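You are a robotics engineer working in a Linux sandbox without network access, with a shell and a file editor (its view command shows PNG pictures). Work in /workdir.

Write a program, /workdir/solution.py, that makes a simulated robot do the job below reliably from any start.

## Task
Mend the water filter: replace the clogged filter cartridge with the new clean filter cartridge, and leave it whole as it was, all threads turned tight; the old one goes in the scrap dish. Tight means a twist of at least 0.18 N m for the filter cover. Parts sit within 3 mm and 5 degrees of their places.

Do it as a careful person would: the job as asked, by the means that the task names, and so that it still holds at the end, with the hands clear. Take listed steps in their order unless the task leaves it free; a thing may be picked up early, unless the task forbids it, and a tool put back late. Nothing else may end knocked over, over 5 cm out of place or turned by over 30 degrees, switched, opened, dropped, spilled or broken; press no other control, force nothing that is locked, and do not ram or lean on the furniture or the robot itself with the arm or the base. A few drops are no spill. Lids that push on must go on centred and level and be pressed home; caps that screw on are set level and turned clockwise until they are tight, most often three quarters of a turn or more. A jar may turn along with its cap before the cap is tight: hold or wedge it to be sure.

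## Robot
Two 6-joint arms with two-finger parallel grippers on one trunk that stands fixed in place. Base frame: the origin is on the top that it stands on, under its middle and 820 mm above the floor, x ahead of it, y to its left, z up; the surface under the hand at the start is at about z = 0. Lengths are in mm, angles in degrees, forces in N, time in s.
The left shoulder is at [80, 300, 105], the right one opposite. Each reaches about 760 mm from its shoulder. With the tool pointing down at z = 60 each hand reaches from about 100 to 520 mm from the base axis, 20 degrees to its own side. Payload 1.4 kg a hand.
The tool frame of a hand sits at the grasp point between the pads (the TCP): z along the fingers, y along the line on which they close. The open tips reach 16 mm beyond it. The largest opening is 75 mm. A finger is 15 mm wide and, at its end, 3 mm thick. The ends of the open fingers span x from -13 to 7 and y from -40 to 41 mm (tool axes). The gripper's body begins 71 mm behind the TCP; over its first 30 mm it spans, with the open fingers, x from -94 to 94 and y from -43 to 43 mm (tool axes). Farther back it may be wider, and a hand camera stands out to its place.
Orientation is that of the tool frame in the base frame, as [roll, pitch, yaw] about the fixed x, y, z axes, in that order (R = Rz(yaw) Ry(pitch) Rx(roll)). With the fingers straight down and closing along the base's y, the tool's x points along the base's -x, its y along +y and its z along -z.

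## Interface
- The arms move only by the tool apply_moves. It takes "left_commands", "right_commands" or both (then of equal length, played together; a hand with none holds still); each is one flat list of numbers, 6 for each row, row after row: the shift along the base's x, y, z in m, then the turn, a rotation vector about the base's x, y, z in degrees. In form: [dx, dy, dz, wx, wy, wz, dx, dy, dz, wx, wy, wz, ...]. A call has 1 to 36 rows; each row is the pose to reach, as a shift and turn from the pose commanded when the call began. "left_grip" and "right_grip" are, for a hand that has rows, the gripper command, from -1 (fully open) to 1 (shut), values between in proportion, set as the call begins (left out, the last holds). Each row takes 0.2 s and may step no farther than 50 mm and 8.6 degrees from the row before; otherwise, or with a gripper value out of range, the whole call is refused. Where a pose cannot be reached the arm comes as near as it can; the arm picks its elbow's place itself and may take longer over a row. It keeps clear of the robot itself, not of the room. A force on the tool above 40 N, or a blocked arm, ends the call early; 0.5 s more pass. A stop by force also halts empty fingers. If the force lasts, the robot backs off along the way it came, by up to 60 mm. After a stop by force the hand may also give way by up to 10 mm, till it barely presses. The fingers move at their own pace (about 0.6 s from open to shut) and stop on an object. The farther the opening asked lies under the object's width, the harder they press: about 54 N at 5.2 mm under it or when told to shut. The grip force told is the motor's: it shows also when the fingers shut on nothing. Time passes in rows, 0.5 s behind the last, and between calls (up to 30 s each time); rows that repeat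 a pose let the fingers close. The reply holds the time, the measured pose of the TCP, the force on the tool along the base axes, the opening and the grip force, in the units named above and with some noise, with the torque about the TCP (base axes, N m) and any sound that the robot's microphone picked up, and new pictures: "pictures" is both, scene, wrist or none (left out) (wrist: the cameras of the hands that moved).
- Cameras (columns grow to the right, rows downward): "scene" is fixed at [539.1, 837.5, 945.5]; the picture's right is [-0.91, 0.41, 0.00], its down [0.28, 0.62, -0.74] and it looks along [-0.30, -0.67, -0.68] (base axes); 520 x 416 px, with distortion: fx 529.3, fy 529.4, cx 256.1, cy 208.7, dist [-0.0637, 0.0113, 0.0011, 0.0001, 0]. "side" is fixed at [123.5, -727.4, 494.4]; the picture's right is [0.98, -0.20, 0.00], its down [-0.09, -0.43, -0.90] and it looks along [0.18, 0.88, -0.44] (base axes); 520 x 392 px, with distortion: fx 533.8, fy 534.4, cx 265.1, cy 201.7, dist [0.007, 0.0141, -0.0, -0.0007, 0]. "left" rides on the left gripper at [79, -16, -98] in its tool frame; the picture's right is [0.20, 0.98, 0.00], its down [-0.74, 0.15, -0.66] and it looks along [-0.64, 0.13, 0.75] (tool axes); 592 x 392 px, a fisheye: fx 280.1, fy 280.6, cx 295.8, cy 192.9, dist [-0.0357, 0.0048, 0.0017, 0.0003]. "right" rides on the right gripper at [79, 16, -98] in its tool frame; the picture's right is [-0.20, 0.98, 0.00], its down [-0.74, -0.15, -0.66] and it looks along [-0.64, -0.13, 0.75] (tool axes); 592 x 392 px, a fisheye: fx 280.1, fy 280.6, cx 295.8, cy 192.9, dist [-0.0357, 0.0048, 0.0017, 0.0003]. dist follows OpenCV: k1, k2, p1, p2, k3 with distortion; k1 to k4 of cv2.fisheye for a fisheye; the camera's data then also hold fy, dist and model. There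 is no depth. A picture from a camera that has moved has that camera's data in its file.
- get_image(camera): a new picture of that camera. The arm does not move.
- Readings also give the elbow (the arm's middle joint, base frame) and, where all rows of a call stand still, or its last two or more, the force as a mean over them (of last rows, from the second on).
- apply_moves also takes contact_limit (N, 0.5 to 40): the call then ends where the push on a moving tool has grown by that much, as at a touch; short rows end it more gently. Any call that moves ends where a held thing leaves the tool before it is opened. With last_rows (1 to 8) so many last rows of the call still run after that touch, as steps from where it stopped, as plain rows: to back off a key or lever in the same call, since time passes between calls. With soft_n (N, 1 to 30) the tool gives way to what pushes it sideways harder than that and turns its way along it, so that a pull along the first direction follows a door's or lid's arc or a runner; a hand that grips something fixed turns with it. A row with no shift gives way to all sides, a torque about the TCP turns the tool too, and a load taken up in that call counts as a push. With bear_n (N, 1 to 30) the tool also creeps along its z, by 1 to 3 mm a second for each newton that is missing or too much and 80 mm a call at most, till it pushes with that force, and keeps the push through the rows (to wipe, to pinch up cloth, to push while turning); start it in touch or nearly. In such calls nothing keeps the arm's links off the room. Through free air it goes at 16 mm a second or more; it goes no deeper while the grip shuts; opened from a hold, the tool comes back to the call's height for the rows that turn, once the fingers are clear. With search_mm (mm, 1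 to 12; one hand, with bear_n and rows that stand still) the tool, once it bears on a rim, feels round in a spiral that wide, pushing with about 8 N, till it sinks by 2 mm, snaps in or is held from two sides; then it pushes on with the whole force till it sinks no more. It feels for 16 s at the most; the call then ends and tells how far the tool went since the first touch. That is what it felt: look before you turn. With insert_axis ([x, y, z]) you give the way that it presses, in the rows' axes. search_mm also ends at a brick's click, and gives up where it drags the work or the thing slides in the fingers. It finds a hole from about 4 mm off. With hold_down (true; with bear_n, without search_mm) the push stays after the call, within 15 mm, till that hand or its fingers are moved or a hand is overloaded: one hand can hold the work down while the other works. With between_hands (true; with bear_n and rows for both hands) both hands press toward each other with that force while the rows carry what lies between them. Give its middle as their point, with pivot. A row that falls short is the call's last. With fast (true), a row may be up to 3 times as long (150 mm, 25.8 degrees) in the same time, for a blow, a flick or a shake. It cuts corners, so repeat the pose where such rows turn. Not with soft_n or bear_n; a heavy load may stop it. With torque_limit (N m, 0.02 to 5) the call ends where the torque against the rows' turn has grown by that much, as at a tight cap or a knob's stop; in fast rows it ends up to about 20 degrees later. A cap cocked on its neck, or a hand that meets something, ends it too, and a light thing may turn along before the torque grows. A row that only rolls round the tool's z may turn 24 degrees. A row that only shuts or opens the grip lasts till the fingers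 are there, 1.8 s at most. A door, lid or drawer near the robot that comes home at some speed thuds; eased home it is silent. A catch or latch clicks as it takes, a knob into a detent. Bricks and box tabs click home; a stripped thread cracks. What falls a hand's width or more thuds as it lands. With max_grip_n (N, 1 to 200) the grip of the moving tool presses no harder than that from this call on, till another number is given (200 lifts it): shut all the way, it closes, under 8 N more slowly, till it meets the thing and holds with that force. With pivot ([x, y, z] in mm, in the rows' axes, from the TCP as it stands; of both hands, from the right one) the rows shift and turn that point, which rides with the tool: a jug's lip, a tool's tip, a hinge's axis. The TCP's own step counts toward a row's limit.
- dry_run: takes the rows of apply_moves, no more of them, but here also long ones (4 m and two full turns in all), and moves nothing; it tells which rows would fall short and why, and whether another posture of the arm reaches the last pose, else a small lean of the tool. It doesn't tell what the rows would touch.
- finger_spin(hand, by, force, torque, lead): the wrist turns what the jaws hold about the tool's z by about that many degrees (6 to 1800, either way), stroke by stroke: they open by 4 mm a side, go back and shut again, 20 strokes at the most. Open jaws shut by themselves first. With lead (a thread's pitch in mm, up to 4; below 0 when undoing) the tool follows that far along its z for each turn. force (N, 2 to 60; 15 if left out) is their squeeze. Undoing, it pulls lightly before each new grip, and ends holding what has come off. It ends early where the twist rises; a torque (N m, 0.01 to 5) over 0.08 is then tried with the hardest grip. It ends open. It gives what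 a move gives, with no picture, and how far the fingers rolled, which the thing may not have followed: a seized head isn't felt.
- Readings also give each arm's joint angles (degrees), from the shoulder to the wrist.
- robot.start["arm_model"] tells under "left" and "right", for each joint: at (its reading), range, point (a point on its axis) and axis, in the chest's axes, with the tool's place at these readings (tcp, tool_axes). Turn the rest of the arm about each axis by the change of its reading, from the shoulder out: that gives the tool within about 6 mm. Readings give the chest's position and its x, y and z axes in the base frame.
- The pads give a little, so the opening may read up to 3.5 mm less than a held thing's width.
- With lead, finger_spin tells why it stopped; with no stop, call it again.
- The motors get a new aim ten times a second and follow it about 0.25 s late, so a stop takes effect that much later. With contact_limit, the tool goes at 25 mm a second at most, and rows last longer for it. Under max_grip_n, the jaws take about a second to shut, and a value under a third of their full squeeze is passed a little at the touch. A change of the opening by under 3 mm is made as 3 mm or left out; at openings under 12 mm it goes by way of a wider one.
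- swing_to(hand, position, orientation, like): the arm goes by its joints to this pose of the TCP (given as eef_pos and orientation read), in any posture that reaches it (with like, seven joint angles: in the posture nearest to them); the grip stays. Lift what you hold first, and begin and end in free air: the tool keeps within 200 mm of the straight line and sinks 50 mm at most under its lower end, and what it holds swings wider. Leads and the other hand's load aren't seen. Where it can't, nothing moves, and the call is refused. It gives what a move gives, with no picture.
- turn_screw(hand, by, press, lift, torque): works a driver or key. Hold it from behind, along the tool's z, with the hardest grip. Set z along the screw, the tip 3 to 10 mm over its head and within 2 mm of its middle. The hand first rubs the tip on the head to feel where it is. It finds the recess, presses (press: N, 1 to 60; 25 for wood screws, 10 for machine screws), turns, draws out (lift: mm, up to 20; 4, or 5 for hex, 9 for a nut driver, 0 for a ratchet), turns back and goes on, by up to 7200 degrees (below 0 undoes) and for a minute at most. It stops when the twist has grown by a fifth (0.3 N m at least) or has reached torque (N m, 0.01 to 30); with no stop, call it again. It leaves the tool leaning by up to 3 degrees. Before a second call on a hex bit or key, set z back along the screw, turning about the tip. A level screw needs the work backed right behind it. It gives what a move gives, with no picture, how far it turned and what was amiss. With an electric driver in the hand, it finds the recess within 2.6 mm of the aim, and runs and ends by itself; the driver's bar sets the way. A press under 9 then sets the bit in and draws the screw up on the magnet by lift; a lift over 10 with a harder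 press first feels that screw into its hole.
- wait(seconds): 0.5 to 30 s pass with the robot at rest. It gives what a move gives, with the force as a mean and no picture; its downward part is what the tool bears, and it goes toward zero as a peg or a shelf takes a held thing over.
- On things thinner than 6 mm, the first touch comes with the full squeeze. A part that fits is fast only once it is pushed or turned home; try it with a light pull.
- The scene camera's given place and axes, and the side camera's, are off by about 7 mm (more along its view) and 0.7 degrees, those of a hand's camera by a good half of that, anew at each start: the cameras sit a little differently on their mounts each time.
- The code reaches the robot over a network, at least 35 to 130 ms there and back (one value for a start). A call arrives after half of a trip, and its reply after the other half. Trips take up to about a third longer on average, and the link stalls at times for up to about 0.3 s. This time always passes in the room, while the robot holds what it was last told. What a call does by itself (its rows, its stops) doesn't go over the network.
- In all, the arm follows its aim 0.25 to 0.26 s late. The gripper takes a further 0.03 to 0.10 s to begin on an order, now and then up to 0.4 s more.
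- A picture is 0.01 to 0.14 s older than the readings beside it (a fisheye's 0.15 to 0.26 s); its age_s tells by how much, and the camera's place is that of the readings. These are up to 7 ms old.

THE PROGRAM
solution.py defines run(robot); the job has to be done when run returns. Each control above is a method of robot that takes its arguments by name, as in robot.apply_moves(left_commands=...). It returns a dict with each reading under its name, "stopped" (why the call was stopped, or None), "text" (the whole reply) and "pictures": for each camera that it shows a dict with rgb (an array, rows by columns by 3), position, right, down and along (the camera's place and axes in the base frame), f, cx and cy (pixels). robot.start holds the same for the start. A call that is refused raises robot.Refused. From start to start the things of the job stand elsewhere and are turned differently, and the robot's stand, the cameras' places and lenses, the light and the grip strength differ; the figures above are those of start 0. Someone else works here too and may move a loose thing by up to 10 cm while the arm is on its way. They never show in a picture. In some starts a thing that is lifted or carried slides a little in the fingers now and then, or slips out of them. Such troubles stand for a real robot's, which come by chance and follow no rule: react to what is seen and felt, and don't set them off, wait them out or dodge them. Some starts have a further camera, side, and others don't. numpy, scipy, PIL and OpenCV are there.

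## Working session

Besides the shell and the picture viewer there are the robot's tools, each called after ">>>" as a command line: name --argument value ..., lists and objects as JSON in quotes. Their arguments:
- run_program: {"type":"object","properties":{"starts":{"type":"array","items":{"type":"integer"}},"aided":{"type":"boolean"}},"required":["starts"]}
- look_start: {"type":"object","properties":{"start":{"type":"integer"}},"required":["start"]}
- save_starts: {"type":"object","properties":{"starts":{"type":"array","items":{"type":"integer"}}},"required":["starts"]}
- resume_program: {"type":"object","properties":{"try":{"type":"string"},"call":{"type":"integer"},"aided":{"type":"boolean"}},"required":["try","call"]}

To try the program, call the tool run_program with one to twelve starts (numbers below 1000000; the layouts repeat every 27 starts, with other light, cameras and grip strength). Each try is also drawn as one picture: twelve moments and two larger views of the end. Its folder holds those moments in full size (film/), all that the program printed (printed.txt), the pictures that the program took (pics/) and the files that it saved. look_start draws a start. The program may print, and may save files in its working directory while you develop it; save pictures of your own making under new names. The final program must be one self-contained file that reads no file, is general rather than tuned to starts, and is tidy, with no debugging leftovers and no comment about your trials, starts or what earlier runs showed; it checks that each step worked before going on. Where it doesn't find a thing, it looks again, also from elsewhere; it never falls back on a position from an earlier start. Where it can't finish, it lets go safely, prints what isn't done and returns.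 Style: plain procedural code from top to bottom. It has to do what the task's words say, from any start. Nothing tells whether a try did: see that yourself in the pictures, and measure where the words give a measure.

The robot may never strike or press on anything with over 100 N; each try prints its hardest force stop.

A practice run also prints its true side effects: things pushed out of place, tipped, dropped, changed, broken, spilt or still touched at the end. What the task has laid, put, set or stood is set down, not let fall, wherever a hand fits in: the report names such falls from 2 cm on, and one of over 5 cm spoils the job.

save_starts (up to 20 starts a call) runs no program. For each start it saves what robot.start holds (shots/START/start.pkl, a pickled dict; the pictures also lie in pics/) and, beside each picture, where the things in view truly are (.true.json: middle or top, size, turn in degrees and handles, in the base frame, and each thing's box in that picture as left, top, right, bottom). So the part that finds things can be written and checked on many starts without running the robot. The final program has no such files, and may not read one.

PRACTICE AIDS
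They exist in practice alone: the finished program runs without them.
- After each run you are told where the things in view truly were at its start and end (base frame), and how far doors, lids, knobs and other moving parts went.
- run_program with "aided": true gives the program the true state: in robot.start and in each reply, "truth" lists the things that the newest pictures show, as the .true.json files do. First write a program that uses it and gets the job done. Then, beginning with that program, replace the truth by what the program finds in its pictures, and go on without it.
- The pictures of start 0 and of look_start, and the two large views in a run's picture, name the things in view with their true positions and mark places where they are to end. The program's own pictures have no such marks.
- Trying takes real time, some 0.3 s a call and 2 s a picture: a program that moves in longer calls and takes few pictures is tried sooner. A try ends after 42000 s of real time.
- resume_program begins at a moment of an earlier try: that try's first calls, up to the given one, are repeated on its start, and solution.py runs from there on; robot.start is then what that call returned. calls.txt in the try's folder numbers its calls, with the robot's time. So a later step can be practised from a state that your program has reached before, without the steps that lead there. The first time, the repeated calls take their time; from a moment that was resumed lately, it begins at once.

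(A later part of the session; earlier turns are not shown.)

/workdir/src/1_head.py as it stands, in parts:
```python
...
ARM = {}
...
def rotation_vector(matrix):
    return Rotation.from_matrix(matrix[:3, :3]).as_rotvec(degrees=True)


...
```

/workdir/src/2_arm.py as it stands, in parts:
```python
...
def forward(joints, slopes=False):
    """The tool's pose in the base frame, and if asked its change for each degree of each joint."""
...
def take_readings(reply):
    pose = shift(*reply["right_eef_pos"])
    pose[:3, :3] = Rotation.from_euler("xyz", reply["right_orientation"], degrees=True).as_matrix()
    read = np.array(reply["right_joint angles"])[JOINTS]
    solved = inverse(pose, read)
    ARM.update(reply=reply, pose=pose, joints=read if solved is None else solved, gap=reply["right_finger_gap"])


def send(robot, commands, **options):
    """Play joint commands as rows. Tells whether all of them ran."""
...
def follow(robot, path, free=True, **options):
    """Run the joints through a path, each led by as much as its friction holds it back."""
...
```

```bash
cd /workdir && ls && cat src/1_head.py && cat src/2_arm.py && cat build.sh
```

```text
__pycache__
an1.py
an2.py
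an3.py
an4.py
an5.py
an6.py
build.sh
e1.py
e2.py
kin.py
lib0.py
mont.py
pics
plot.py
runs
shots
solution.py
src
start0
tmp
v.py
vis0.py
"""Replace the cartridge of the water filter with the right hand.

The cover is unscrewed and stood aside, the gasket and the strainer are taken off the old cartridge, the cartridges are
swapped, and everything goes back in the reverse order. All places come from the hand's camera.

Lengths are in mm and angles in degrees. Poses are 4 x 4 matrices. Unless said otherwise they are given in the board's
frame: origin on the table under the filter's axis, z up, y along the board towards the end that carries the dish.
"""
import cv2
import numpy as np
from numpy.linalg import inv, norm
from scipy.ndimage import gaussian_filter1d, map_coordinates
from scipy.optimize import least_squares
from scipy.spatial.transform import Rotation

# The work board: mat (x from, x to, y from, y to), socket block (half x, half y, top) and pegs (x, y, radius).
MAT = (-99.2, 88.8, -197.9, 340.7)
MAT_Z = 12.0
BLOCK = (39.3, 43.3, 22.7)
PEGS = ((-25.1, -163.8, 15.0), (-77.3, -93.5, 9.0))

# The filter. Each part's frame has its origin in the middle of its underside.
HOUSING_TOP, SEAT_Z, RING_RADIUS, RING_Z = 64.0, 30.0, 29.0, 39.3
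COVER_RADIUS, COVER_HEIGHT, COVER_SHUT_Z = 32.0, 78.0, 49.0
KNOB_WIDTH, KNOB_HEIGHT = 32.0, 18.0
THREAD_PITCH, THREAD_LENGTH = 3.0, 9.0
CARTRIDGE_RADIUS, CARTRIDGE_HEIGHT, CAP_HEIGHT = 21.0, 60.0, 7.5
STUB_RADIUS, STUB_TOP = 4.5, 76.0
STRAINER_RADIUS, STRAINER_HEIGHT = 21.0, 9.0
GASKET_RADIUS, GASKET_HOLE, GASKET_HEIGHT = 12.5, 5.5, 5.0

# The gripper: how far the fingertips lie beyond the TCP, and the widest opening.
TIP = 15.0
FULL_GAP = 75.0
JOINTS = [0, 1, 3, 4, 5, 6]

ARM = {}
EYE = {}


class Trouble(Exception):
    """A step did not work and could not be put right."""


# ---------------------------------------------------------------- poses

def shift(x=0.0, y=0.0, z=0.0):
    pose = np.eye(4)
    pose[:3, 3] = x, y, z
    return pose


def turn(x=0.0, y=0.0, z=0.0):
    pose = np.eye(4)
    pose[:3, :3] = cv2.Rodrigues(np.radians(np.array([x, y, z], float)))[0]
    return pose


def twist(six):
    return shift(*six[:3]) @ turn(*six[3:6])


def rotation_vector(matrix):
    return Rotation.from_matrix(matrix[:3, :3]).as_rotvec(degrees=True)


def carry_points(pose, points):
    return np.asarray(points, float) @ pose[:3, :3].T + pose[:3, 3]


def blend(first, last, share):
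    """The pose that lies this share of the way from first to last."""
    pose = turn(*share * rotation_vector(last[:3, :3] @ first[:3, :3].T)) @ first
    pose[:3, 3] = first[:3, 3] + share * (last[:3, 3] - first[:3, 3])
    return pose


def lean_of(pose):
    return np.degrees(np.arccos(np.clip(pose[2, 2], -1, 1)))


def wrap(angle, period=360.0):
    return (angle + period / 2) % period - period / 2


# ---------------------------------------------------------------- the arm, in its own readings

def set_up_arm(robot):
    model = robot.start["arm_model"]["right"]
    chest = np.array(robot.start["chest position"])
    axes = np.array(model["axis"])[JOINTS]
    left, _, right = np.linalg.svd(np.array(model["tool_axes"]).T)
    tool = shift(*(np.array(model["tcp"]) + chest))
    tool[:3, :3] = left @ right
    ARM.clear()
    ARM.update(at=np.array(model["at"])[JOINTS], range=np.array(model["range"])[JOINTS], tool=tool,
               axes=axes / norm(axes, axis=1)[:, None], points=np.array(model["point"])[JOINTS] + chest,
               band=np.array([0.35, 1.1, 0.85, 0.75, 0.8, 0.7]), bias=np.zeros(6))
    take_readings(robot.start)
    ARM["command"] = ARM["joints"].copy()


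def forward(joints, slopes=False):
    """The tool's pose in the base frame, and if asked its change for each degree of each joint."""
    pose, axes, points = np.eye(4), [], []
    for axis, point, angle in zip(ARM["axes"], ARM["points"], joints - ARM["at"]):
        axes.append(pose[:3, :3] @ axis)
        points.append(pose[:3, :3] @ point + pose[:3, 3])
        link = turn(*axis * angle)
        link[:3, 3] = point - link[:3, :3] @ point
        pose = pose @ link
    pose = pose @ ARM["tool"]
    if not slopes:
        return pose
    return pose, np.vstack([np.radians(np.cross(axes, pose[:3, 3] - np.array(points))).T, np.array(axes).T])


def inverse(pose, joints):
    """The joint angles near the given ones that bring the tool to a pose of the base frame, or None."""
    joints = np.array(joints, float)
    for _ in range(40):
        now, slopes = forward(joints, True)
        error = np.r_[pose[:3, 3] - now[:3, 3], rotation_vector(pose[:3, :3] @ now[:3, :3].T)]
        if norm(error) < 0.005:
            return joints
        step = np.linalg.solve(slopes.T @ slopes + 1e-4 * np.eye(6), slopes.T @ error)
        joints += step * min(1.0, 20.0 / np.abs(step).max())
    return None


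def take_readings(reply):
    pose = shift(*reply["right_eef_pos"])
    pose[:3, :3] = Rotation.from_euler("xyz", reply["right_orientation"], degrees=True).as_matrix()
    read = np.array(reply["right_joint angles"])[JOINTS]
    solved = inverse(pose, read)
    ARM.update(reply=reply, pose=pose, joints=read if solved is None else solved, gap=reply["right_finger_gap"])


def send(robot, commands, **options):
    """Play joint commands as rows. Tells whether all of them ran."""
    commands = list(commands)
    while commands:
        origin, rows = forward(ARM["command"]), []
        for command in commands[:36]:
            pose = forward(command)
            spin = rotation_vector(pose[:3, :3] @ origin[:3, :3].T)
            if norm(spin) > 170:
                break
            rows.append(np.r_[(pose[:3, 3] - origin[:3, 3]) / 1000, spin])
        reply = robot.apply_moves(right_commands=np.ravel(rows).tolist(), **options)
        take_readings(reply)
        ARM["command"], commands = np.array(commands[len(rows) - 1]), commands[len(rows):]
        if reply["stopped"] or "out of reach" in reply["text"]:
            ARM["command"] = ARM["joints"] + ARM["bias"]
            return False
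    return True


def follow(robot, path, free=True, **options):
    """Run the joints through a path, each led by as much as its friction holds it back."""
    track = np.vstack([ARM["joints"], path])
    travel = np.diff(track, axis=0)
    ahead = travel + np.vstack([travel[1:], travel[-1:]])
    side = np.clip(ahead / 0.1, -1, 1)
    if len(side) > 3:
        side[-2:] = np.clip((track[-1] - track[-5]) / 0.2, -1, 1)
    done = send(robot, track[1:] + ARM["bias"] + side * ARM["band"], **options)
    if done and free and len(side) > 3:
        slid = np.abs(track[-1] - track[-5]) > 0.6
        ARM["bias"] += 0.5 * slid * (track[-1] - ARM["joints"])
    return done


def eased(count):
    """Shares of a way for so many rows, with a gentle beginning and end."""
    share = np.arange(1, count + 1) / count
    return share - 0.6 * np.sin(2 * np.pi * share) / (2 * np.pi)


def measure_friction(robot):
    """Swing every joint a little up and down, in free air, to learn how far it trails its command."""
    middle, lags = ARM["joints"] + ARM["bias"] - [0, 1, 1, 3, 0, 0], []
    for side in (-1, 1, -1, 1):
        first, last = ARM["command"], middle + side * 2.2
        send(robot, [first + share * (last - first) for share in eased(6)])
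        lags.append(ARM["command"] - ARM["joints"])
    up, down = (lags[1] + lags[3]) / 2, lags[2]
    ARM["band"] = np.clip((up - down) / 2, 0.1, 2.0)
    ARM["bias"] = (up + down) / 2


def set_gap(robot, gap, force=200):
    """Move the fingers with the joints slack in the middle of their friction."""
    rest = ARM["joints"] + ARM["bias"]
    send(robot, [rest, rest], right_grip=float(np.clip(1 - 2 * gap / FULL_GAP, -1, 1)), max_grip_n=force)


#!/bin/bash
# build.sh [extra files...]: concatenates the parts
cd /workdir; cat src/[0-9]_*.py "$@" > solution.py; python3 -m py_compile solution.py
```

```bash
cd /workdir && cat e2.py && cat vis0.py && cat an2.py && cat v.py && cat plot.py && ls runs runs/*
```

```text
import pickle
def run(robot):
    set_up_arm(robot)
    np.set_printoptions(precision=2,suppress=True,linewidth=150)
    def hand(p,yaw,pitch=0): return shift(*p)@turn(z=yaw)@turn(y=180-pitch)
    def go(T):
        A=ARM['pose']; n=int(max(4,norm(T[:3,3]-A[:3,3])/12,norm(rotation_vector(T[:3,:3]@A[:3,:3].T))/4.5)+1); q=ARM['joints']; P=[]
        for s in eased(n): q=inverse(blend(A,T,s),q); P.append(q)
        ok=follow(robot,P); print('go',ok,'err',ARM['pose'][:3,3]-T[:3,3],ARM['joints']-q,'bias',ARM['bias']); return q
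    go(hand((370,-293,140),0)); go(hand((240,-230,155),0))
    measure_friction(robot); print(ARM['band'],ARM['bias'])
    go(hand((240,-230,155),0)); go(hand((200,-200,130),40)); go(hand((200,-200,110),40)); go(hand((200,-200,130),40));go(hand((205,-195,130),40)); go(hand((200,-200,130),120));q0=go(hand((200,-200,130),30))
    rng=np.random.default_rng(0)
    for n,back in ((2,0.7),(4,0.7),(2,1.5),(4,1.5)):
        E=[]
        for k in range(6):
            goal=q0+rng.uniform(-.3,.3,6)
            a=goal+ARM['bias']-(ARM['band']+back); b=goal+ARM['bias']+ARM['band']
            send(robot,[a,a]+[a+(b-a)*s for s in np.arange(1,n+1)/n]); E.append(ARM['joints']-goal)
        print(n,back,np.mean(E,0),np.std(E,0))
    for amp in (1.0,2.0):
        E=[]
        for k in range(6):
            goal=q0+rng.uniform(-.3,.3,6)
            send(robot,[goal+ARM['bias']+(-1)**i*(ARM['band']*(1+amp*s)) for i,s in enumerate(np.linspace(1,-0.3,12))]+[goal+ARM['bias']]); E.append(ARM['joints']-goal)
        print('dither',amp,np.mean(E,0),np.std(E,0))
    set_gap(robot,40); print(ARM['gap'],ARM['reply']['t'])
import numpy as np,cv2,pickle
from scipy.spatial.transform import Rotation as Rot
from scipy.optimize import least_squares
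from scipy.ndimage import map_coordinates, gaussian_filter1d
def T_of(R,p):
    T=np.eye(4);T[:3,:3]=R;T[:3,3]=p;return T
def twist(x): return T_of(Rot.from_rotvec(x[3:6],degrees=True).as_matrix(),x[:3])
def untwist(T): return np.r_[T[:3,3],Rot.from_matrix(T[:3,:3]).as_rotvec(degrees=True)]
def app(T,P): return np.asarray(P)@T[:3,:3].T+T[:3,3]
inv=np.linalg.inv
def camT(pic):
    R=np.array([pic['right'],pic['down'],pic['along']]).T; u,_,v=np.linalg.svd(R)
    return T_of(u@v,pic['position'])
def proj(pic,Q):
    r=np.hypot(Q[...,0],Q[...,1])+1e-9; t=np.arctan2(r,Q[...,2]); k=pic['dist']; t2=t*t
    s=t*(1+t2*(k[0]+t2*(k[1]+t2*(k[2]+t2*k[3]))))/r
    return np.stack([pic['cx']+pic['f']*s*Q[...,0],pic['cy']+pic['fy']*s*Q[...,1]],-1)
def rays(pic,uv):
    uv=np.asarray(uv,float); x=(uv[...,0]-pic['cx'])/pic['f']; y=(uv[...,1]-pic['cy'])/pic['fy']; d=np.hypot(x,y)+1e-9; t=d.copy(); k=pic['dist']
    for _ in range(8):
        t2=t*t; t=d/(1+t2*(k[0]+t2*(k[1]+t2*(k[2]+t2*k[3]))))
    return np.stack([np.sin(t)*x/d,np.sin(t)*y/d,np.cos(t)],-1)
def onplane(pic,T,uv,z):
    d=rays(pic,uv)@T[:3,:3].T; return T[:3,3]+d*((z-T[2,3])/d[...,2])[...,None]
def edges(F,uv,n,L):
    s=np.arange(-L-2,L+2.01,0.5); X=uv[:,None]+s[None,:,None]*n[:,None]
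    v=map_coordinates(F,[X[...,1],X[...,0]],order=1,mode='nearest')
    g=gaussian_filter1d(v,1.6,axis=1,order=1)[:,3:-3]*2; s=s[3:-3]
    i=np.clip(g.argmax(1),1,len(s)-2); k=np.arange(len(i)); a,b,c=g[k,i-1],g[k,i],g[k,i+1]
    ok=(b>=a)&(b>=c)
    off=s[i]+0.25*np.clip((a-c)/np.minimum(a-2*b+c,-1e-9),-1,1)
    return uv+off[:,None]*n,np.where(ok,b,0)
def line(a,b,step):
    a=np.array(a,float);b=np.array(b,float);n=max(2,int(np.linalg.norm(b-a)/step));t=(np.arange(n)+.5)/n
    return a+t[:,None]*(b-a),np.tile((b-a)/np.linalg.norm(b-a),(n,1))
def normals(pic,Ti,P,D):
    uv=proj(pic,app(Ti,P)); t=proj(pic,app(Ti,P+0.1*D))-uv; t/=np.linalg.norm(t,axis=1)[:,None]+1e-12
    return uv,np.c_[-t[:,1],t[:,0]]
def circ(c,r,n=72):
    a=np.arange(n)*2*np.pi/n
    return np.array(c,float)+r*np.c_[np.cos(a),np.sin(a),0*a],np.c_[-np.sin(a),np.cos(a),0*a]
from vis0 import *
import glob,sys
B=T_of(Rot.from_euler('z',-5,degrees=True).as_matrix(),[303,-89,0])
V=[pickle.load(open(f,'rb')) for f in sorted(glob.glob('runs/009_start0/v*.pkl'))]
def model(g,c):
    x0,x1,y0,y1,bx,by,cx,cy,zm=g[:9]
    C=[(x0,y0),(x1,y0),(x1,y1),(x0,y1)]; n=[40,100,40,100]; P=[];D=[];S=[]
    for i in range(4):
        a=np.r_[C[i],zm];b=np.r_[C[(i+1)%4],zm];t=(np.arange(n[i])+1)/(n[i]+1)
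        P.append(a+t[:,None]*(b-a));D.append(np.tile((b-a)/np.linalg.norm(b-a),(n[i],1)))
    C=[(cx-bx,cy-by),(cx-bx,cy+by),(cx+bx,cy+by),(cx+bx,cy-by)]
    vis=[c[0]<cx-bx,c[1]>cy+by,c[0]>cx+bx,c[1]<cy-by]
    for i in range(4):
        z=12 if vis[i] else g[9]
        a=np.r_[C[i],z];b=np.r_[C[(i+1)%4],z];t=(np.arange(20)+1)/21
        P.append(a+t[:,None]*(b-a));D.append(np.tile((b-a)/np.linalg.norm(b-a),(20,1)))
    return np.vstack(P),np.vstack(D)
g=np.array([-100,91,-198,344,40,40,0,0,12,29.])
def feat(pic):
    L=np.log(pic['rgb'].astype(float)+12); return L[...,0]-L[...,2], pic['rgb'].astype(float)[...,0]-pic['rgb'][...,2]
def match(v,T,L):
    pic=v['pic'];P,D=model(g,T[:3,3]);uv,n=normals(pic,inv(T),P,D)
    F,F2=feat(pic); e,s=edges(F2,uv,n,L)
    def at(X): return map_coordinates(F,[X[:,1],X[:,0]],order=1,mode='nearest')
    def br(X): return map_coordinates(pic['rgb'][...,1].astype(float),[X[:,1],X[:,0]],order=1,mode='nearest')
    ok=(s>8)&(at(e-3*n)<0.08)&(at(e+2*n)>0.2)&(br(e-3*n)>70)&(br(e+2*n)>100)&(e[:,0]>4)&(e[:,0]<587)&(e[:,1]>4)&(e[:,1]<387)&(np.hypot(*(e-[296,193]).T)<285)
    return ok,e,n
def res(v,T,m,g):
    P,_=model(g,v['c']); return ((proj(v['pic'],app(inv(T),P[m[0]]))-m[1][m[0]])*m[2][m[0]]).sum(1)
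for v in V: v['T0']=inv(B)@camT(v['pic']); v['T']=v['T0'].copy()
for it in range(3):
  for v in V:
    for L in ([20,12,6,3] if it==0 else [4,2]):
        m=match(v,v['T'],L); v['c']=v['T'][:3,3].copy(); T=v['T']
        s=least_squares(lambda x:np.r_[res(v,T@twist(x),m,g),0.03*untwist(inv(v['T0'])@T@twist(x))],np.zeros(6),loss='cauchy',f_scale=L/6)
        v['T']=T@twist(s.x); v['m']=m
  U=[v for v in V if v['m'][0].sum()>110]
  def f(x):
    G=g.copy(); G[[0,1,2,3,4,5,9]]=x[:7]
    return np.concatenate([res(v,v['T']@twist(x[7+6*k:13+6*k]),v['m'],G) for k,v in enumerate(U)]+[[(G[1]-G[0]-192)*10]])
  s=least_squares(f,np.r_[g[[0,1,2,3,4,5,9]],np.zeros(6*len(U))],loss='soft_l1',f_scale=0.4,max_nfev=10)
  g[[0,1,2,3,4,5,9]]=s.x[:7]
  for k,v in enumerate(U): v['T']=v['T']@twist(s.x[7+6*k:13+6*k])
  print(g.round(2),np.median(abs(s.fun)))
for k,v in enumerate(V):
    r=v['r'];Tt=inv(B)@T_of(Rot.from_euler('xyz',r['right_orientation'],degrees=True).as_matrix(),r['right_eef_pos'])
    Tn=v['T']@inv(v['T0'])@Tt
    print(k,v['m'][0].sum(),np.median(abs(res(v,v['T'],v['m'],g))).round(2),(Tn[:3,3]-Tt[:3,3]).round(1),Rot.from_matrix(Tn[:3,:3]@Tt[:3,:3].T).as_rotvec(degrees=True).round(2),r['right_joint angles'])
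pickle.dump((g,V),open('tmp/ba.pkl','wb'))
import sys,pickle,numpy as np,cv2
from PIL import Image
# usage: v.py scale cols files...
sc=float(sys.argv[1]); cols=int(sys.argv[2]); L=[]
for f in sys.argv[3:]:
    box=None
    if ':' in f: f,b=f.split(':'); box=[int(x) for x in b.split(',')]
    im=pickle.load(open(f,'rb'))['pic']['rgb'] if f.endswith('pkl') else np.array(Image.open(f).convert('RGB'))
    if box: im=im[box[1]:box[3],box[0]:box[2]]
    L.append(cv2.resize(im,None,fx=sc,fy=sc,interpolation=cv2.INTER_CUBIC if sc>1 else cv2.INTER_AREA))
H=max(l.shape[0] for l in L); W=max(l.shape[1] for l in L)
L=[np.pad(l,((0,H-l.shape[0]),(0,W-l.shape[1]),(0,0))) for l in L]
while len(L)%cols: L.append(L[0]*0)
Image.fromarray(np.vstack([np.hstack(L[i:i+cols]) for i in range(0,len(L),cols)])).save('tmp/v.png')
import numpy as np,cv2
COL=[(200,0,0),(0,0,220),(0,150,0),(0,0,0),(180,0,180),(0,160,160)]
def panel(ys,title='',W=420,H=240,x=None):
    im=np.full((H,W,3),255,np.uint8); lo=min(np.nanmin(y) for y in ys); hi=max(np.nanmax(y) for y in ys)+1e-9
    for k,y in enumerate(ys):
        xx=np.arange(len(y)) if x is None else np.array(x)
        P=np.c_[45+(xx-xx.min())/max(1e-9,np.ptp(xx))*(W-50),H-8-(np.array(y)-lo)/(hi-lo)*(H-24)].astype(np.int32)
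        if x is None: cv2.polylines(im,[P],False,COL[k%6],1,cv2.LINE_AA)
        for p in P: cv2.circle(im,tuple(int(v) for v in p),1,COL[k%6],-1)
    for t,y in ((f'{hi:.2f}',22),(f'{lo:.2f}',H-6)): cv2.putText(im,t,(0,y),0,0.38,(0,0,0),1)
    cv2.putText(im,title,(W//2,12),0,0.45,(0,0,0),1); return im
def save(P,cols=3):
    while len(P)%cols: P.append(P[0]*0+255)
    cv2.imwrite('/workdir/tmp/v.png',np.vstack([np.hstack(P[i:i+cols]) for i in range(0,len(P),cols)]))
runs:
003_start0
004_start0
005_start0
006_start0
007_start0
008_start0
009_start0
010_start4
011_start1

runs/003_start0:
a.pkl
b.pkl
c.pkl
calls.txt
film
film.png
pics
printed.txt
solution.py

runs/004_start0:
a.pkl
b.pkl
bc.pkl
bs.pkl
calls.txt
film
film.png
pics
printed.txt
solution.py

runs/005_start0:
a.pkl
b.pkl
calls.txt
film
film.png
pics
printed.txt
s0.pkl
s1.pkl
s2.pkl
solution.py

runs/006_start0:
b.pkl
calls.txt
film
film.png
pics
printed.txt
s0.pkl
s1.pkl
s2.pkl
s3.pkl
s4.pkl
s5.pkl
s6.pkl
solution.py

runs/007_start0:
b.pkl
calls.txt
film
film.png
pics
printed.txt
s0.pkl
s1.pkl
s2.pkl
s3.pkl
solution.py

runs/008_start0:
a.pkl
b.pkl
c.pkl
calls.txt
d.pkl
film
film.png
pics
printed.txt
s.pkl
solution.py

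runs/009_start0:
calls.txt
film
film.png
log.pkl
pics
printed.txt
solution.py
v00.pkl
v01.pkl
v02.pkl
v03.pkl
v04.pkl
v05.pkl
v06.pkl
v07.pkl
v08.pkl
v09.pkl
v10.pkl
v11.pkl
v12.pkl
v13.pkl
v14.pkl
v15.pkl
v16.pkl
v17.pkl
v18.pkl
v19.pkl
v20.pkl
v21.pkl
v22.pkl
v23.pkl
v24.pkl

runs/010_start4:
calls.txt
f0.pkl
f1.pkl
f2.pkl
f3.pkl
f4.pkl
f5.pkl
film
film.png
l0.pkl
l1.pkl
pics
printed.txt
solution.py

runs/011_start1:
calls.txt
film
film.png
pics
printed.txt
solution.py
```

View /workdir/start0/pics/000_scene.png

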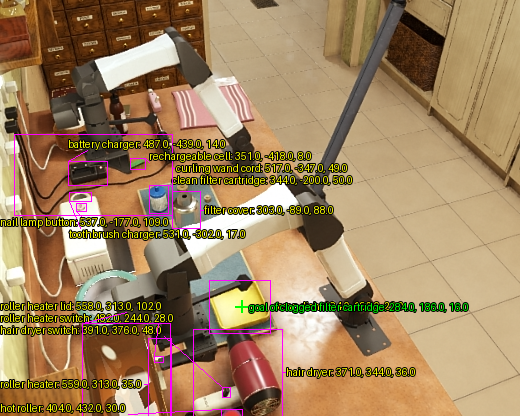

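```bash
cd /workdir && python3 v.py 0.6 4 runs/009_start0/v0[0-9].pkl runs/009_start0/v1[0-5].pkl && cat lib0.py && cat shots/0/pics/*scene.true.json | head -c 3000
```

```text
import numpy as np, cv2, pickle, json
from scipy.spatial.transform import Rotation as Rot

DOWN = np.diag([-1.0, 1.0, -1.0])
S = {}

def rz(a): return Rot.from_euler('z', a, degrees=True).as_matrix()
def rv(v): return Rot.from_rotvec(v, degrees=True).as_matrix()
def vec(R): return Rot.from_matrix(R).as_rotvec(degrees=True)
def pose(h, r=None):
    r = r or S['r']
    return np.array(r[h + '_eef_pos'], float), Rot.from_euler('xyz', r[h + '_orientation'], degrees=True).as_matrix()
def show(h, tag=''):
    r = S['r']
    print(tag, 't', r['t'], r[h + '_eef_pos'], r[h + '_orientation'], 'F', r[h + '_contact_force'], 'T', r[h + '_torque'], 'gap', r[h + '_finger_gap'], r[h + '_finger_force'], 'stop', r['stopped'])
def keep(r):
    S['r'] = r
    return r
def step(robot, h, d=(0, 0, 0), w=(0, 0, 0), mm=25, deg=7, hold=0, grip=None, **kw):
    d = np.array(d, float); w = np.array(w, float)
    n = int(min(36 - hold, max(1, np.ceil(np.linalg.norm(d) / mm), np.ceil(np.linalg.norm(w) / deg))))
    rows = [list(d * k / n / 1000) + list(w * k / n) for k in list(range(1, n + 1)) + [n] * hold]
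    a = {h + '_commands': [float(x) for r in rows for x in r]}
    if grip is not None: a[h + '_grip'] = grip
    return keep(robot.apply_moves(**a, **kw))
def goto(robot, h, p, R, n=2, **kw):
    for i in range(n):
        p0, R0 = pose(h)
        step(robot, h, np.array(p) - p0, vec(R @ R0.T), **kw)
        show(h, 'goto')
def snap(robot, cam, name):
    r = robot.get_image(camera=cam)
    pickle.dump({'pic': r['pictures'][cam], 'r': {k: v for k, v in S['r'].items() if k != 'pictures'}, 'g': {k: v for k, v in r.items() if k != 'pictures'}}, open(name + '.pkl', 'wb'))
    return r['pictures'][cam]
def truth(robot):
    return {t['name']: t for t in robot.start['truth']}
def tr(r, names=('filter cover','clogged filter cartridge','clean filter cartridge','water filter housing')):
    for t in r.get('truth', []):
        if 'clean' not in t['name'] and ('filter' in t['name'] or 'mesh' in t['name'] or 'cartridge' in t['name']) and 'scrap' not in t['name'] and 'board' not in t['name']:
            print('   TRUE', t['name'], t.get('centre'), t.get('size'), 'yaw', t.get('yaw'), 'tilt', t.get('tilt'), t.get('foot_top_z'))
def extra(r):
    for l in r['text'].split('\n'):
        if not l.startswith(('left_', 'right_', 'chest', 't:')): print('   TXT', l)
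def look(robot, cam, name):
    r = robot.get_image(camera=cam)
    pickle.dump({'pic': r['pictures'][cam], 'r': {k: v for k, v in S['r'].items() if k != 'pictures'}, 'g': {k: v for k, v in r.items() if k != 'pictures'}}, open(name + '.pkl', 'wb'))
    tr(r)
{"time_s": 0.0, "things": [{"name": "clean filter cartridge", "centre": [344.0, -200.0, 50.0], "size": [42.0, 42.0, 76.0], "yaw": -95.0, "tilt": 0, "foot_top_z": [12.0, 88.0], "box": [149, 185, 168, 213]}, {"name": "filter cover", "centre": [303.0, -89.0, 88.0], "size": [64.0, 64.0, 78.0], "yaw": -95.0, "tilt": 0, "foot_top_z": [49.0, 127.0], "box": [172, 191, 200, 228]}, {"name": "filter scrap", "top": [284.0, 186.0, 16.0], "size": [104.0, 104.0], "yaw": -95.0}, {"name": "hair dryer switch", "centre": [391.0, 376.0, 48.0], "handles": [[390.0, 376.0, 53.0]], "moves": "turns", "axis": [0.09, 1.0, 0.0], "pivot": [396.0, 375.0, 37.0], "now": -0.0, "shut_open": [0.0, 50.0], "box": [222, 387, 230, 397]}, {"name": "hair dryer", "centre": [371.0, 344.0, 36.0], "size": [160.0, 163.0, 76.0], "yaw": -95.0, "tilt": 3, "foot_top_z": [-6.0, 78.0], "box": [193, 329, 282, 419]}, {"name": "roller heater switch", "centre": [482.0, 244.0, 28.0], "handles": [[477.0, 245.0, 26.0]], "moves": "turns", "axis": [0.09, 1.0, 0.0], "pivot": [493.0, 243.0, 33.0], "now": -0.0, "shut_open": [0.0, 50.0], "box": [154, 356, 163, 362]}, {"name": "curling wand cord", "centre": [517.0, -347.0, 49.0], "corners": [[254.0, -375.0, 14.0], [254.0, -375.0, 14.0], [631.0, -351.0, 227.0], [638.0, -303.0, 46.0]], "top_z": 240.0, "box": [14, 134, 172, 215]}, {"name": "roller heater lid", "centre": [558.0, 313.0, 102.0], "handles": [[490.0, 319.0, 74.0]], "moves": "turns", "axis": [0.09, 1.0, 0.0], "pivot": [619.0, 308.0, 71.0], "now": -0.0, "shut_open": [0.0, 95.0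], "box": [82, 323, 170, 426]}, {"name": "hot roller", "centre": [404.0, 432.0, 30.0], "size": [36.0, 36.0, 60.0], "yaw": 85.0, "tilt": 0, "foot_top_z": [0.0, 60.0], "box": [221, 409, 242, 426]}, {"name": "toothbrush charger", "centre": [531.0, -302.0, 17.0], "size": [73.0, 73.0, 34.0], "yaw": -95.0, "tilt": 0, "foot_top_z": [0.0, 34.0], "box": [69, 192, 91, 201]}, {"name": "rechargeable cell", "centre": [351.0, -418.0, 8.0], "size": [17.0, 50.0, 17.0], "yaw": -75.0, "tilt": 9, "foot_top_z": [-1.0, 18.0], "box": [130, 158, 145, 169]}, {"name": "nail lamp button", "centre": [537.0, -177.0, 109.0], "handles": [[537.0, -177.0, 112.0]], "moves": "slides", "axis": [0.0, 0.0, -1.0], "now": -0.0, "shut_open": [0.0, 3.0], "box": [76, 203, 86, 211]}, {"name": "scrap dish", "centre": [284.0, 186.0, 22.0], "size": [110.0, 110.0, 20.0], "yaw": -95.0, "tilt": 0, "foot_top_z": [12.0, 32.0], "box": [209, 280, 270, 333]}, {"name": "roller heater", "centre": [559.0, 313.0, 35.0], "size": [230.0, 120.0, 70.0], "yaw": -95.0, "tilt": 0, "foot_top_z": [0.0, 70.0], "box": [148, 338, 171, 426]}, {"name": "sprung minus contact", "centre": [474.0, -438.0, 24.0], "moves": "slides", "axis": [-1.0, 0.09, 0.0], "now": -0.0, "shut_open": [0.0, 4.0]}, {"name": "battery charger", "centre": [487.0, -439.0, 14.0], "size": [75.0, 100.0, 28.0], "yaw": -95.0, "tilt": 0, "foot_top_z": [0.0, 28.0], "box": [68, 161, 107, 185]}]}
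```

View /workdir/tmp/v.png

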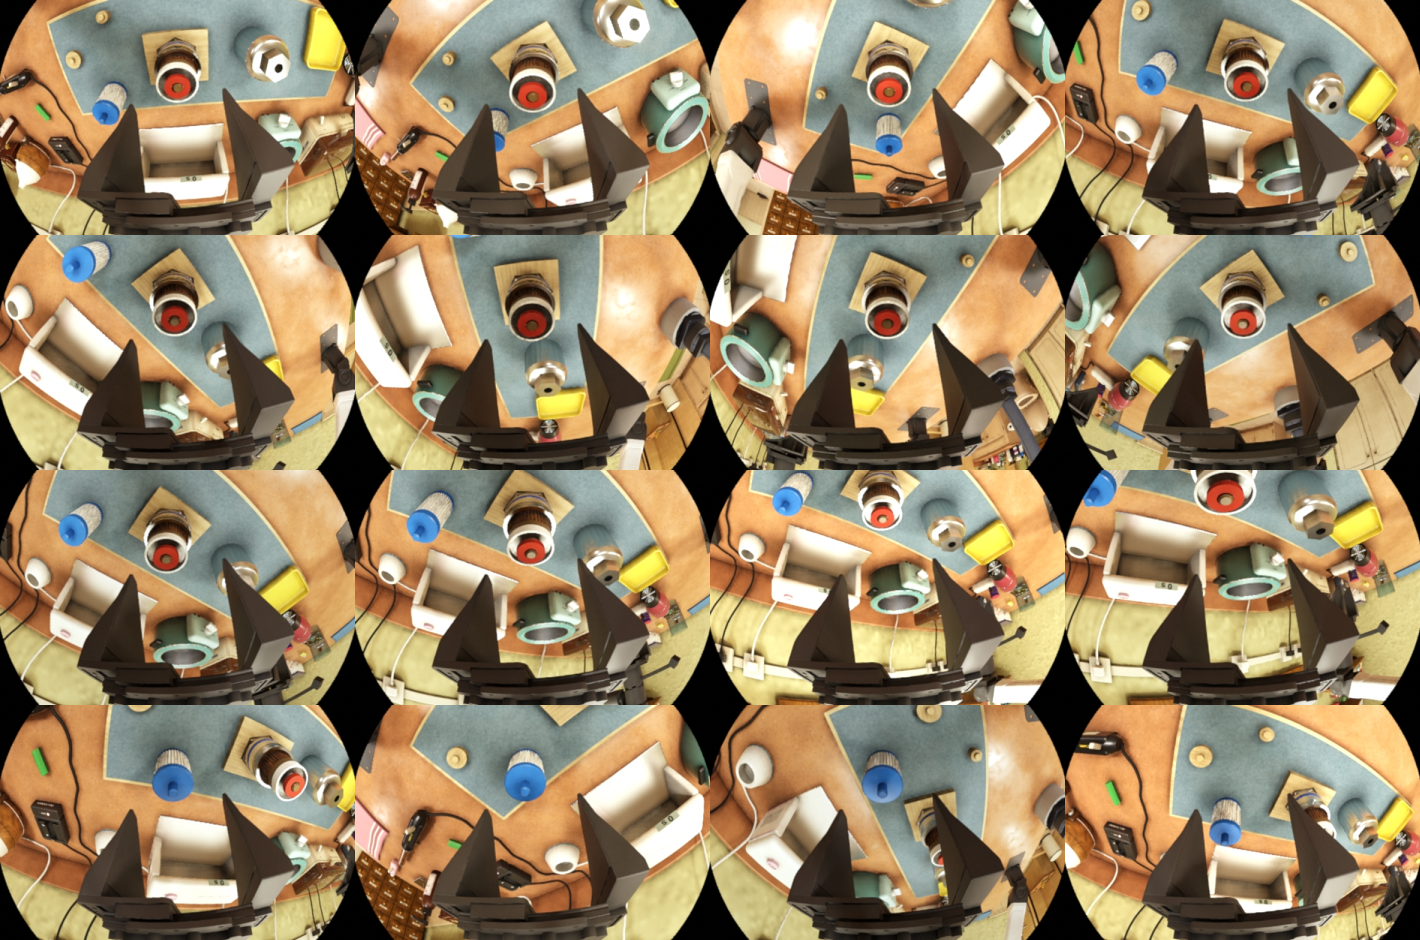

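```bash
cd /workdir && python3 - <<'EOF'
s=open('src/2_arm.py').read()
old=s[s.index('def send('):s.index('def follow(')]
new='''def send(robot, commands, **options):
    """Play joint commands as rows. Tells whether all of them ran."""
    steps = [ARM["command"]]
    for command in commands:
        last = steps[-1]
        first, second = forward(last), forward(command)
        spin = rotation_vector(inv(first) @ second)
        count = int(max(norm(second[:3, 3] - first[:3, 3]) / 45, norm(spin) / 8)) + 1
        steps += [last + (command - last) * (k + 1) / count for k in range(count)]
    steps = steps[1:]
    while steps:
        origin, rows = forward(ARM["command"]), []
        for command in steps[:36]:
            pose = forward(command)
            spin = rotation_vector(pose[:3, :3] @ origin[:3, :3].T)
            if norm(spin) > 170:
                break
            rows.append(np.r_[(pose[:3, 3] - origin[:3, 3]) / 1000, spin])
        reply = robot.apply_moves(right_commands=np.ravel(rows).tolist(), **options)
        take_readings(reply)
        ARM["command"], steps = np.array(steps[len(rows) - 1]), steps[len(rows):]
        if reply["stopped"] or "out of reach" in reply["text"]:
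            ARM["command"] = ARM["joints"] + ARM["bias"]
            return False
    return True


'''
open('src/2_arm.py','w').write(s.replace(old,new))
EOF
./build.sh e2.py
```

```text
(no output)
```

>>> run_program --starts '[1]'

```text
start 1: the program ran to its end; ended at 128 s after 50 calls; force stops 0; side effects: none; picture: runs/012_start1/film.png
truly, at the start (base frame, mm): clean filter cartridge middle [320.0, -202.0, 50.0], turned -97.0 degrees; filter cover middle [283.0, -89.0, 88.0], turned -97.0 degrees; filter scrap top [273.0, 186.0, 16.0], turned -97.0 degrees; hair dryer switch middle [386.0, 372.0, 48.0], turned to -0.0 degrees (shut 0.0, open 50.0); hair dryer middle [365.0, 341.0, 36.0], turned -97.0 degrees; roller heater switch middle [473.0, 238.0, 28.0], turned to -0.0 degrees (shut 0.0, open 50.0); curling wand cord middle [488.0, -354.0, 49.0]; toothbrush charger middle [504.0, -309.0, 17.0], turned -97.0 degrees; roller heater lid middle [551.0, 304.0, 102.0], turned to -0.0 degrees (shut 0.0, open 95.0); nail lamp button middle [514.0, -185.0, 109.0], slid to -0.0 (shut 0.0, open 3.0); hot roller middle [400.0, 428.0, 30.0], turned 83.0 degrees; roller heater middle [551.0, 304.0, 35.0], turned -97.0 degrees; sprung minus contact middle [443.0, -443.0, 24.0], slid to -0.0 (shut 0.0, open 4.0); rechargeable cell middle [320.0, -420.0, 8.0], turned -77.0 degrees; scrap dish middle [273.0, 186.0, 22.0], turned -97.0 degrees; battery charger middle [456.0, -445.0, 14.0], turned -97.0 degrees
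truly, at the end (base frame, mm): clean filter cartridge middle [320.0, -202.0, 50.0], turned -97.0 degrees; filter cover middle [283.0, -89.0, 88.0], turned -97.0 degrees; filter scrap top [273.0, 186.0, 16.0], turned -97.0 degrees; hair dryer switch middle [386.0, 372.0, 48.0], turned to -0.0 degrees (shut 0.0, open 50.0); hair dryer middle [365.0, 341.0, 36.0], turned -97.0 degrees; roller heater switch middle [473.0, 238.0, 28.0], turned to -0.0 degrees (shut 0.0, open 50.0); roller heater lid middle [551.0, 304.0, 102.0], turned to -0.0 degrees (shut 0.0, open 95.0); hot roller middle [400.0, 428.0, 30.0], turned 83.0 degrees; water filter housing middle [283.0, -89.0, 38.0], turned -97.0 degrees; roller heater middle [551.0, 304.0, 35.0], turned -97.0 degrees; scrap dish middle [273.0, 186.0, 22.0], turned -97.0 degrees; wax heat dial middle [428.0, 92.0, 40.0], turned to 0.0 degrees (shut 0.0, open 140.0); curling wand switch middle [216.0, -406.0, 44.0], turned to -0.0 degrees (shut 0.0, open 50.0); water filter work board middle [287.0, -17.0, 15.0], turned -97.0 degrees; cleaner start button middle [484.0, 509.0, 25.0], slid to -0.0 (shut 0.0, open 3.0); wax warmer middle [515.0, 82.0, 38.0], turned -97.0 degrees
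truly, parts that move: hair dryer switch turns from 0 (shut) to 50 (open) degrees: -0 at the start, -0 to -0 on the way, -0 at the end; roller heater switch turns from 0 (shut) to 50 (open) degrees: -0 at the start, -0 to -0 on the way, -0 at the end; roller heater lid turns from 0 (shut) to 95 (open) degrees: -0 at the start, -0 to -0 on the way, -0 at the end; nail lamp button slides from 0 (shut) to 3 (open) mm: -0 at the start, -0 to -0 on the way, -0 at the end; sprung minus contact slides from 0 (shut) to 4 (open) mm: -0 at the start, -0 to -0 on the way, -0 at the end; curling wand switch turns from 0 (shut) to 50 (open) degrees: -0 at the start, -0 to -0 on the way, -0 at the end; wax heat dial turns from 0 (shut) to 140 (open) degrees: 0 at the start, 0 to 0 on the way, 0 at the end; cleaner start button slides from 0 (shut) to 3 (open) mm: -0 at the start, -0 to -0 on the way, -0 at the end
go True err [ 0.1 -0.4 -1.3] [ 0.04  0.39 -0.15  0.16  0.19 -0.06] bias [ 0.   -0.19  0.07 -0.08 -0.1   0.  ]
go True err [ 0.8 -1.   0.8] [-0.39 -0.38  0.06 -0.24 -0.14 -0.39] bias [ 0.19 -0.    0.04  0.04 -0.1   0.2 ]
[0.4  0.83 1.11 0.99 0.84 0.83] [ 0.02 -0.14 -0.15 -0.15 -0.12  0.1 ]
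go True err [ 0.9 -0.1  0.1] [-0.1   0.08 -0.11 -0.1  -0.07 -0.3 ] bias [ 0.07 -0.14 -0.15 -0.1  -0.09  0.25]
go True err [-0.1  0.1 -0.8] [-0.13 -0.18  0.29 -0.3  -0.11  0.27] bias [ 0.13 -0.05 -0.29  0.05 -0.09  0.11]
go True err [1.1 0.4 0.6] [-0.07  0.24 -0.33  0.08 -0.   -0.17] bias [ 0.13 -0.05 -0.13  0.01 -0.09  0.11]
go True err [0.5 0.2 0.7] [-0.13  0.13 -0.26  0.14 -0.1  -0.03] bias [ 0.13 -0.05  0.   -0.06 -0.09  0.11]
go True err [ 0.   0.6 -1.2] [ 0.06  0.08  0.21 -0.29 -0.    0.36] bias [ 0.13 -0.09 -0.1  -0.06 -0.09  0.11]
go True err [-1.7 -0.6 -0.1] [ 0.2  -0.41  0.27  0.01 -0.06  0.6 ] bias [ 0.04  0.12 -0.24 -0.07 -0.09 -0.19]
go True err [-0.3 -1.7 -0.9] [-0.33  0.19  0.15  0.16 -0.13 -0.83] bias [ 0.2   0.12 -0.24 -0.07 -0.09  0.23]
2 0.7 [-0.02  0.42 -0.02  0.06 -0.08  0.15] [0.11 0.13 0.12 0.07 0.1  0.12]
4 0.7 [ 0.14  0.22  0.16  0.02 -0.    0.27] [0.07 0.25 0.24 0.13 0.14 0.1 ]
2 1.5 [-0.16  0.61 -0.02 -0.04 -0.23 -0.19] [0.11 0.26 0.1  0.13 0.07 0.08]
4 1.5 [-0.05  0.29 -0.07  0.15 -0.11 -0.05] [0.15 0.12 0.08 0.07 0.03 0.14]
dither 1.0 [ 0.16  0.14 -0.06  0.06  0.02  0.15] [0.12 0.2  0.21 0.07 0.06 0.12]
dither 2.0 [ 0.12  0.17 -0.07  0.08  0.02  0.26] [0.1  0.17 0.15 0.09 0.03 0.19]
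40.0 128.4
```

```bash
cd /workdir && python3 v.py 3 3 runs/009_start0/v00.pkl:220,40,370,190 runs/009_start0/v09.pkl:220,20,370,170 runs/009_start0/v00.pkl:380,10,530,160 runs/009_start0/v13.pkl:210,40,360,190 runs/004_start0/b.pkl:220,40,370,190 runs/009_start0/v03.pkl:400,70,550,220; python3 - <<'EOF'
import pickle,numpy as np
s=pickle.load(open('shots/0/start.pkl','rb'))
m=s['arm_model']['right']
for k in m: print(k,m[k])
print({k:v for k,v in s['pictures']['right'].items() if k!='rgb'})
EOF
```

```text
at [0.64, 25.95, 0.0, 73.8, 81.38, 89.14, 0.85]
range [[-148.0, 173.0], [-88.0, 118.0], [0.0, 0.0], [2.0, 175.0], [-88.0, 88.0], [2.0, 178.0], [-118.0, 118.0]]
point [[60.0, -300.0, -40.9], [80.0, -299.8, 0.0], [80.0, -299.8, 0.0], [195.5, -298.5, 237.4], [447.1, -295.7, 255.1], [485.1, -295.3, 180.3], [445.0, -295.2, 145.8]]
axis [[0.0, 0.0, 1.0], [-0.0111, 0.9999, 0.0], [0.0, 0.0, 0.0], [-0.0111, 0.9999, 0.0], [-0.0111, 0.9999, 0.0], [-0.9997, -0.0111, 0.0196], [-0.0197, 0.0148, -0.9997]]
slides [False, False, False, False, False, False, False]
tcp [398.4, -293.1, 15.7]
tool_axes [[-0.9998, 0.0037, 0.0198], [0.004, 0.9999, 0.0148], [-0.0197, 0.0148, -0.9997]]
{'position': array([ 320.7, -277.9,  221.6]), 'right': array([0.2055, 0.9786, 0.0117]), 'down': array([ 0.7499, -0.1651,  0.6406]), 'along': array([ 0.6288, -0.1229, -0.7678]), 'f': 280.1, 'cx': 295.8, 'cy': 192.9, 'fy': 280.6, 'dist': array([-0.0357,  0.0048,  0.0017,  0.0003]), 'model': 'fisheye', 'age_s': 0.18}
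```

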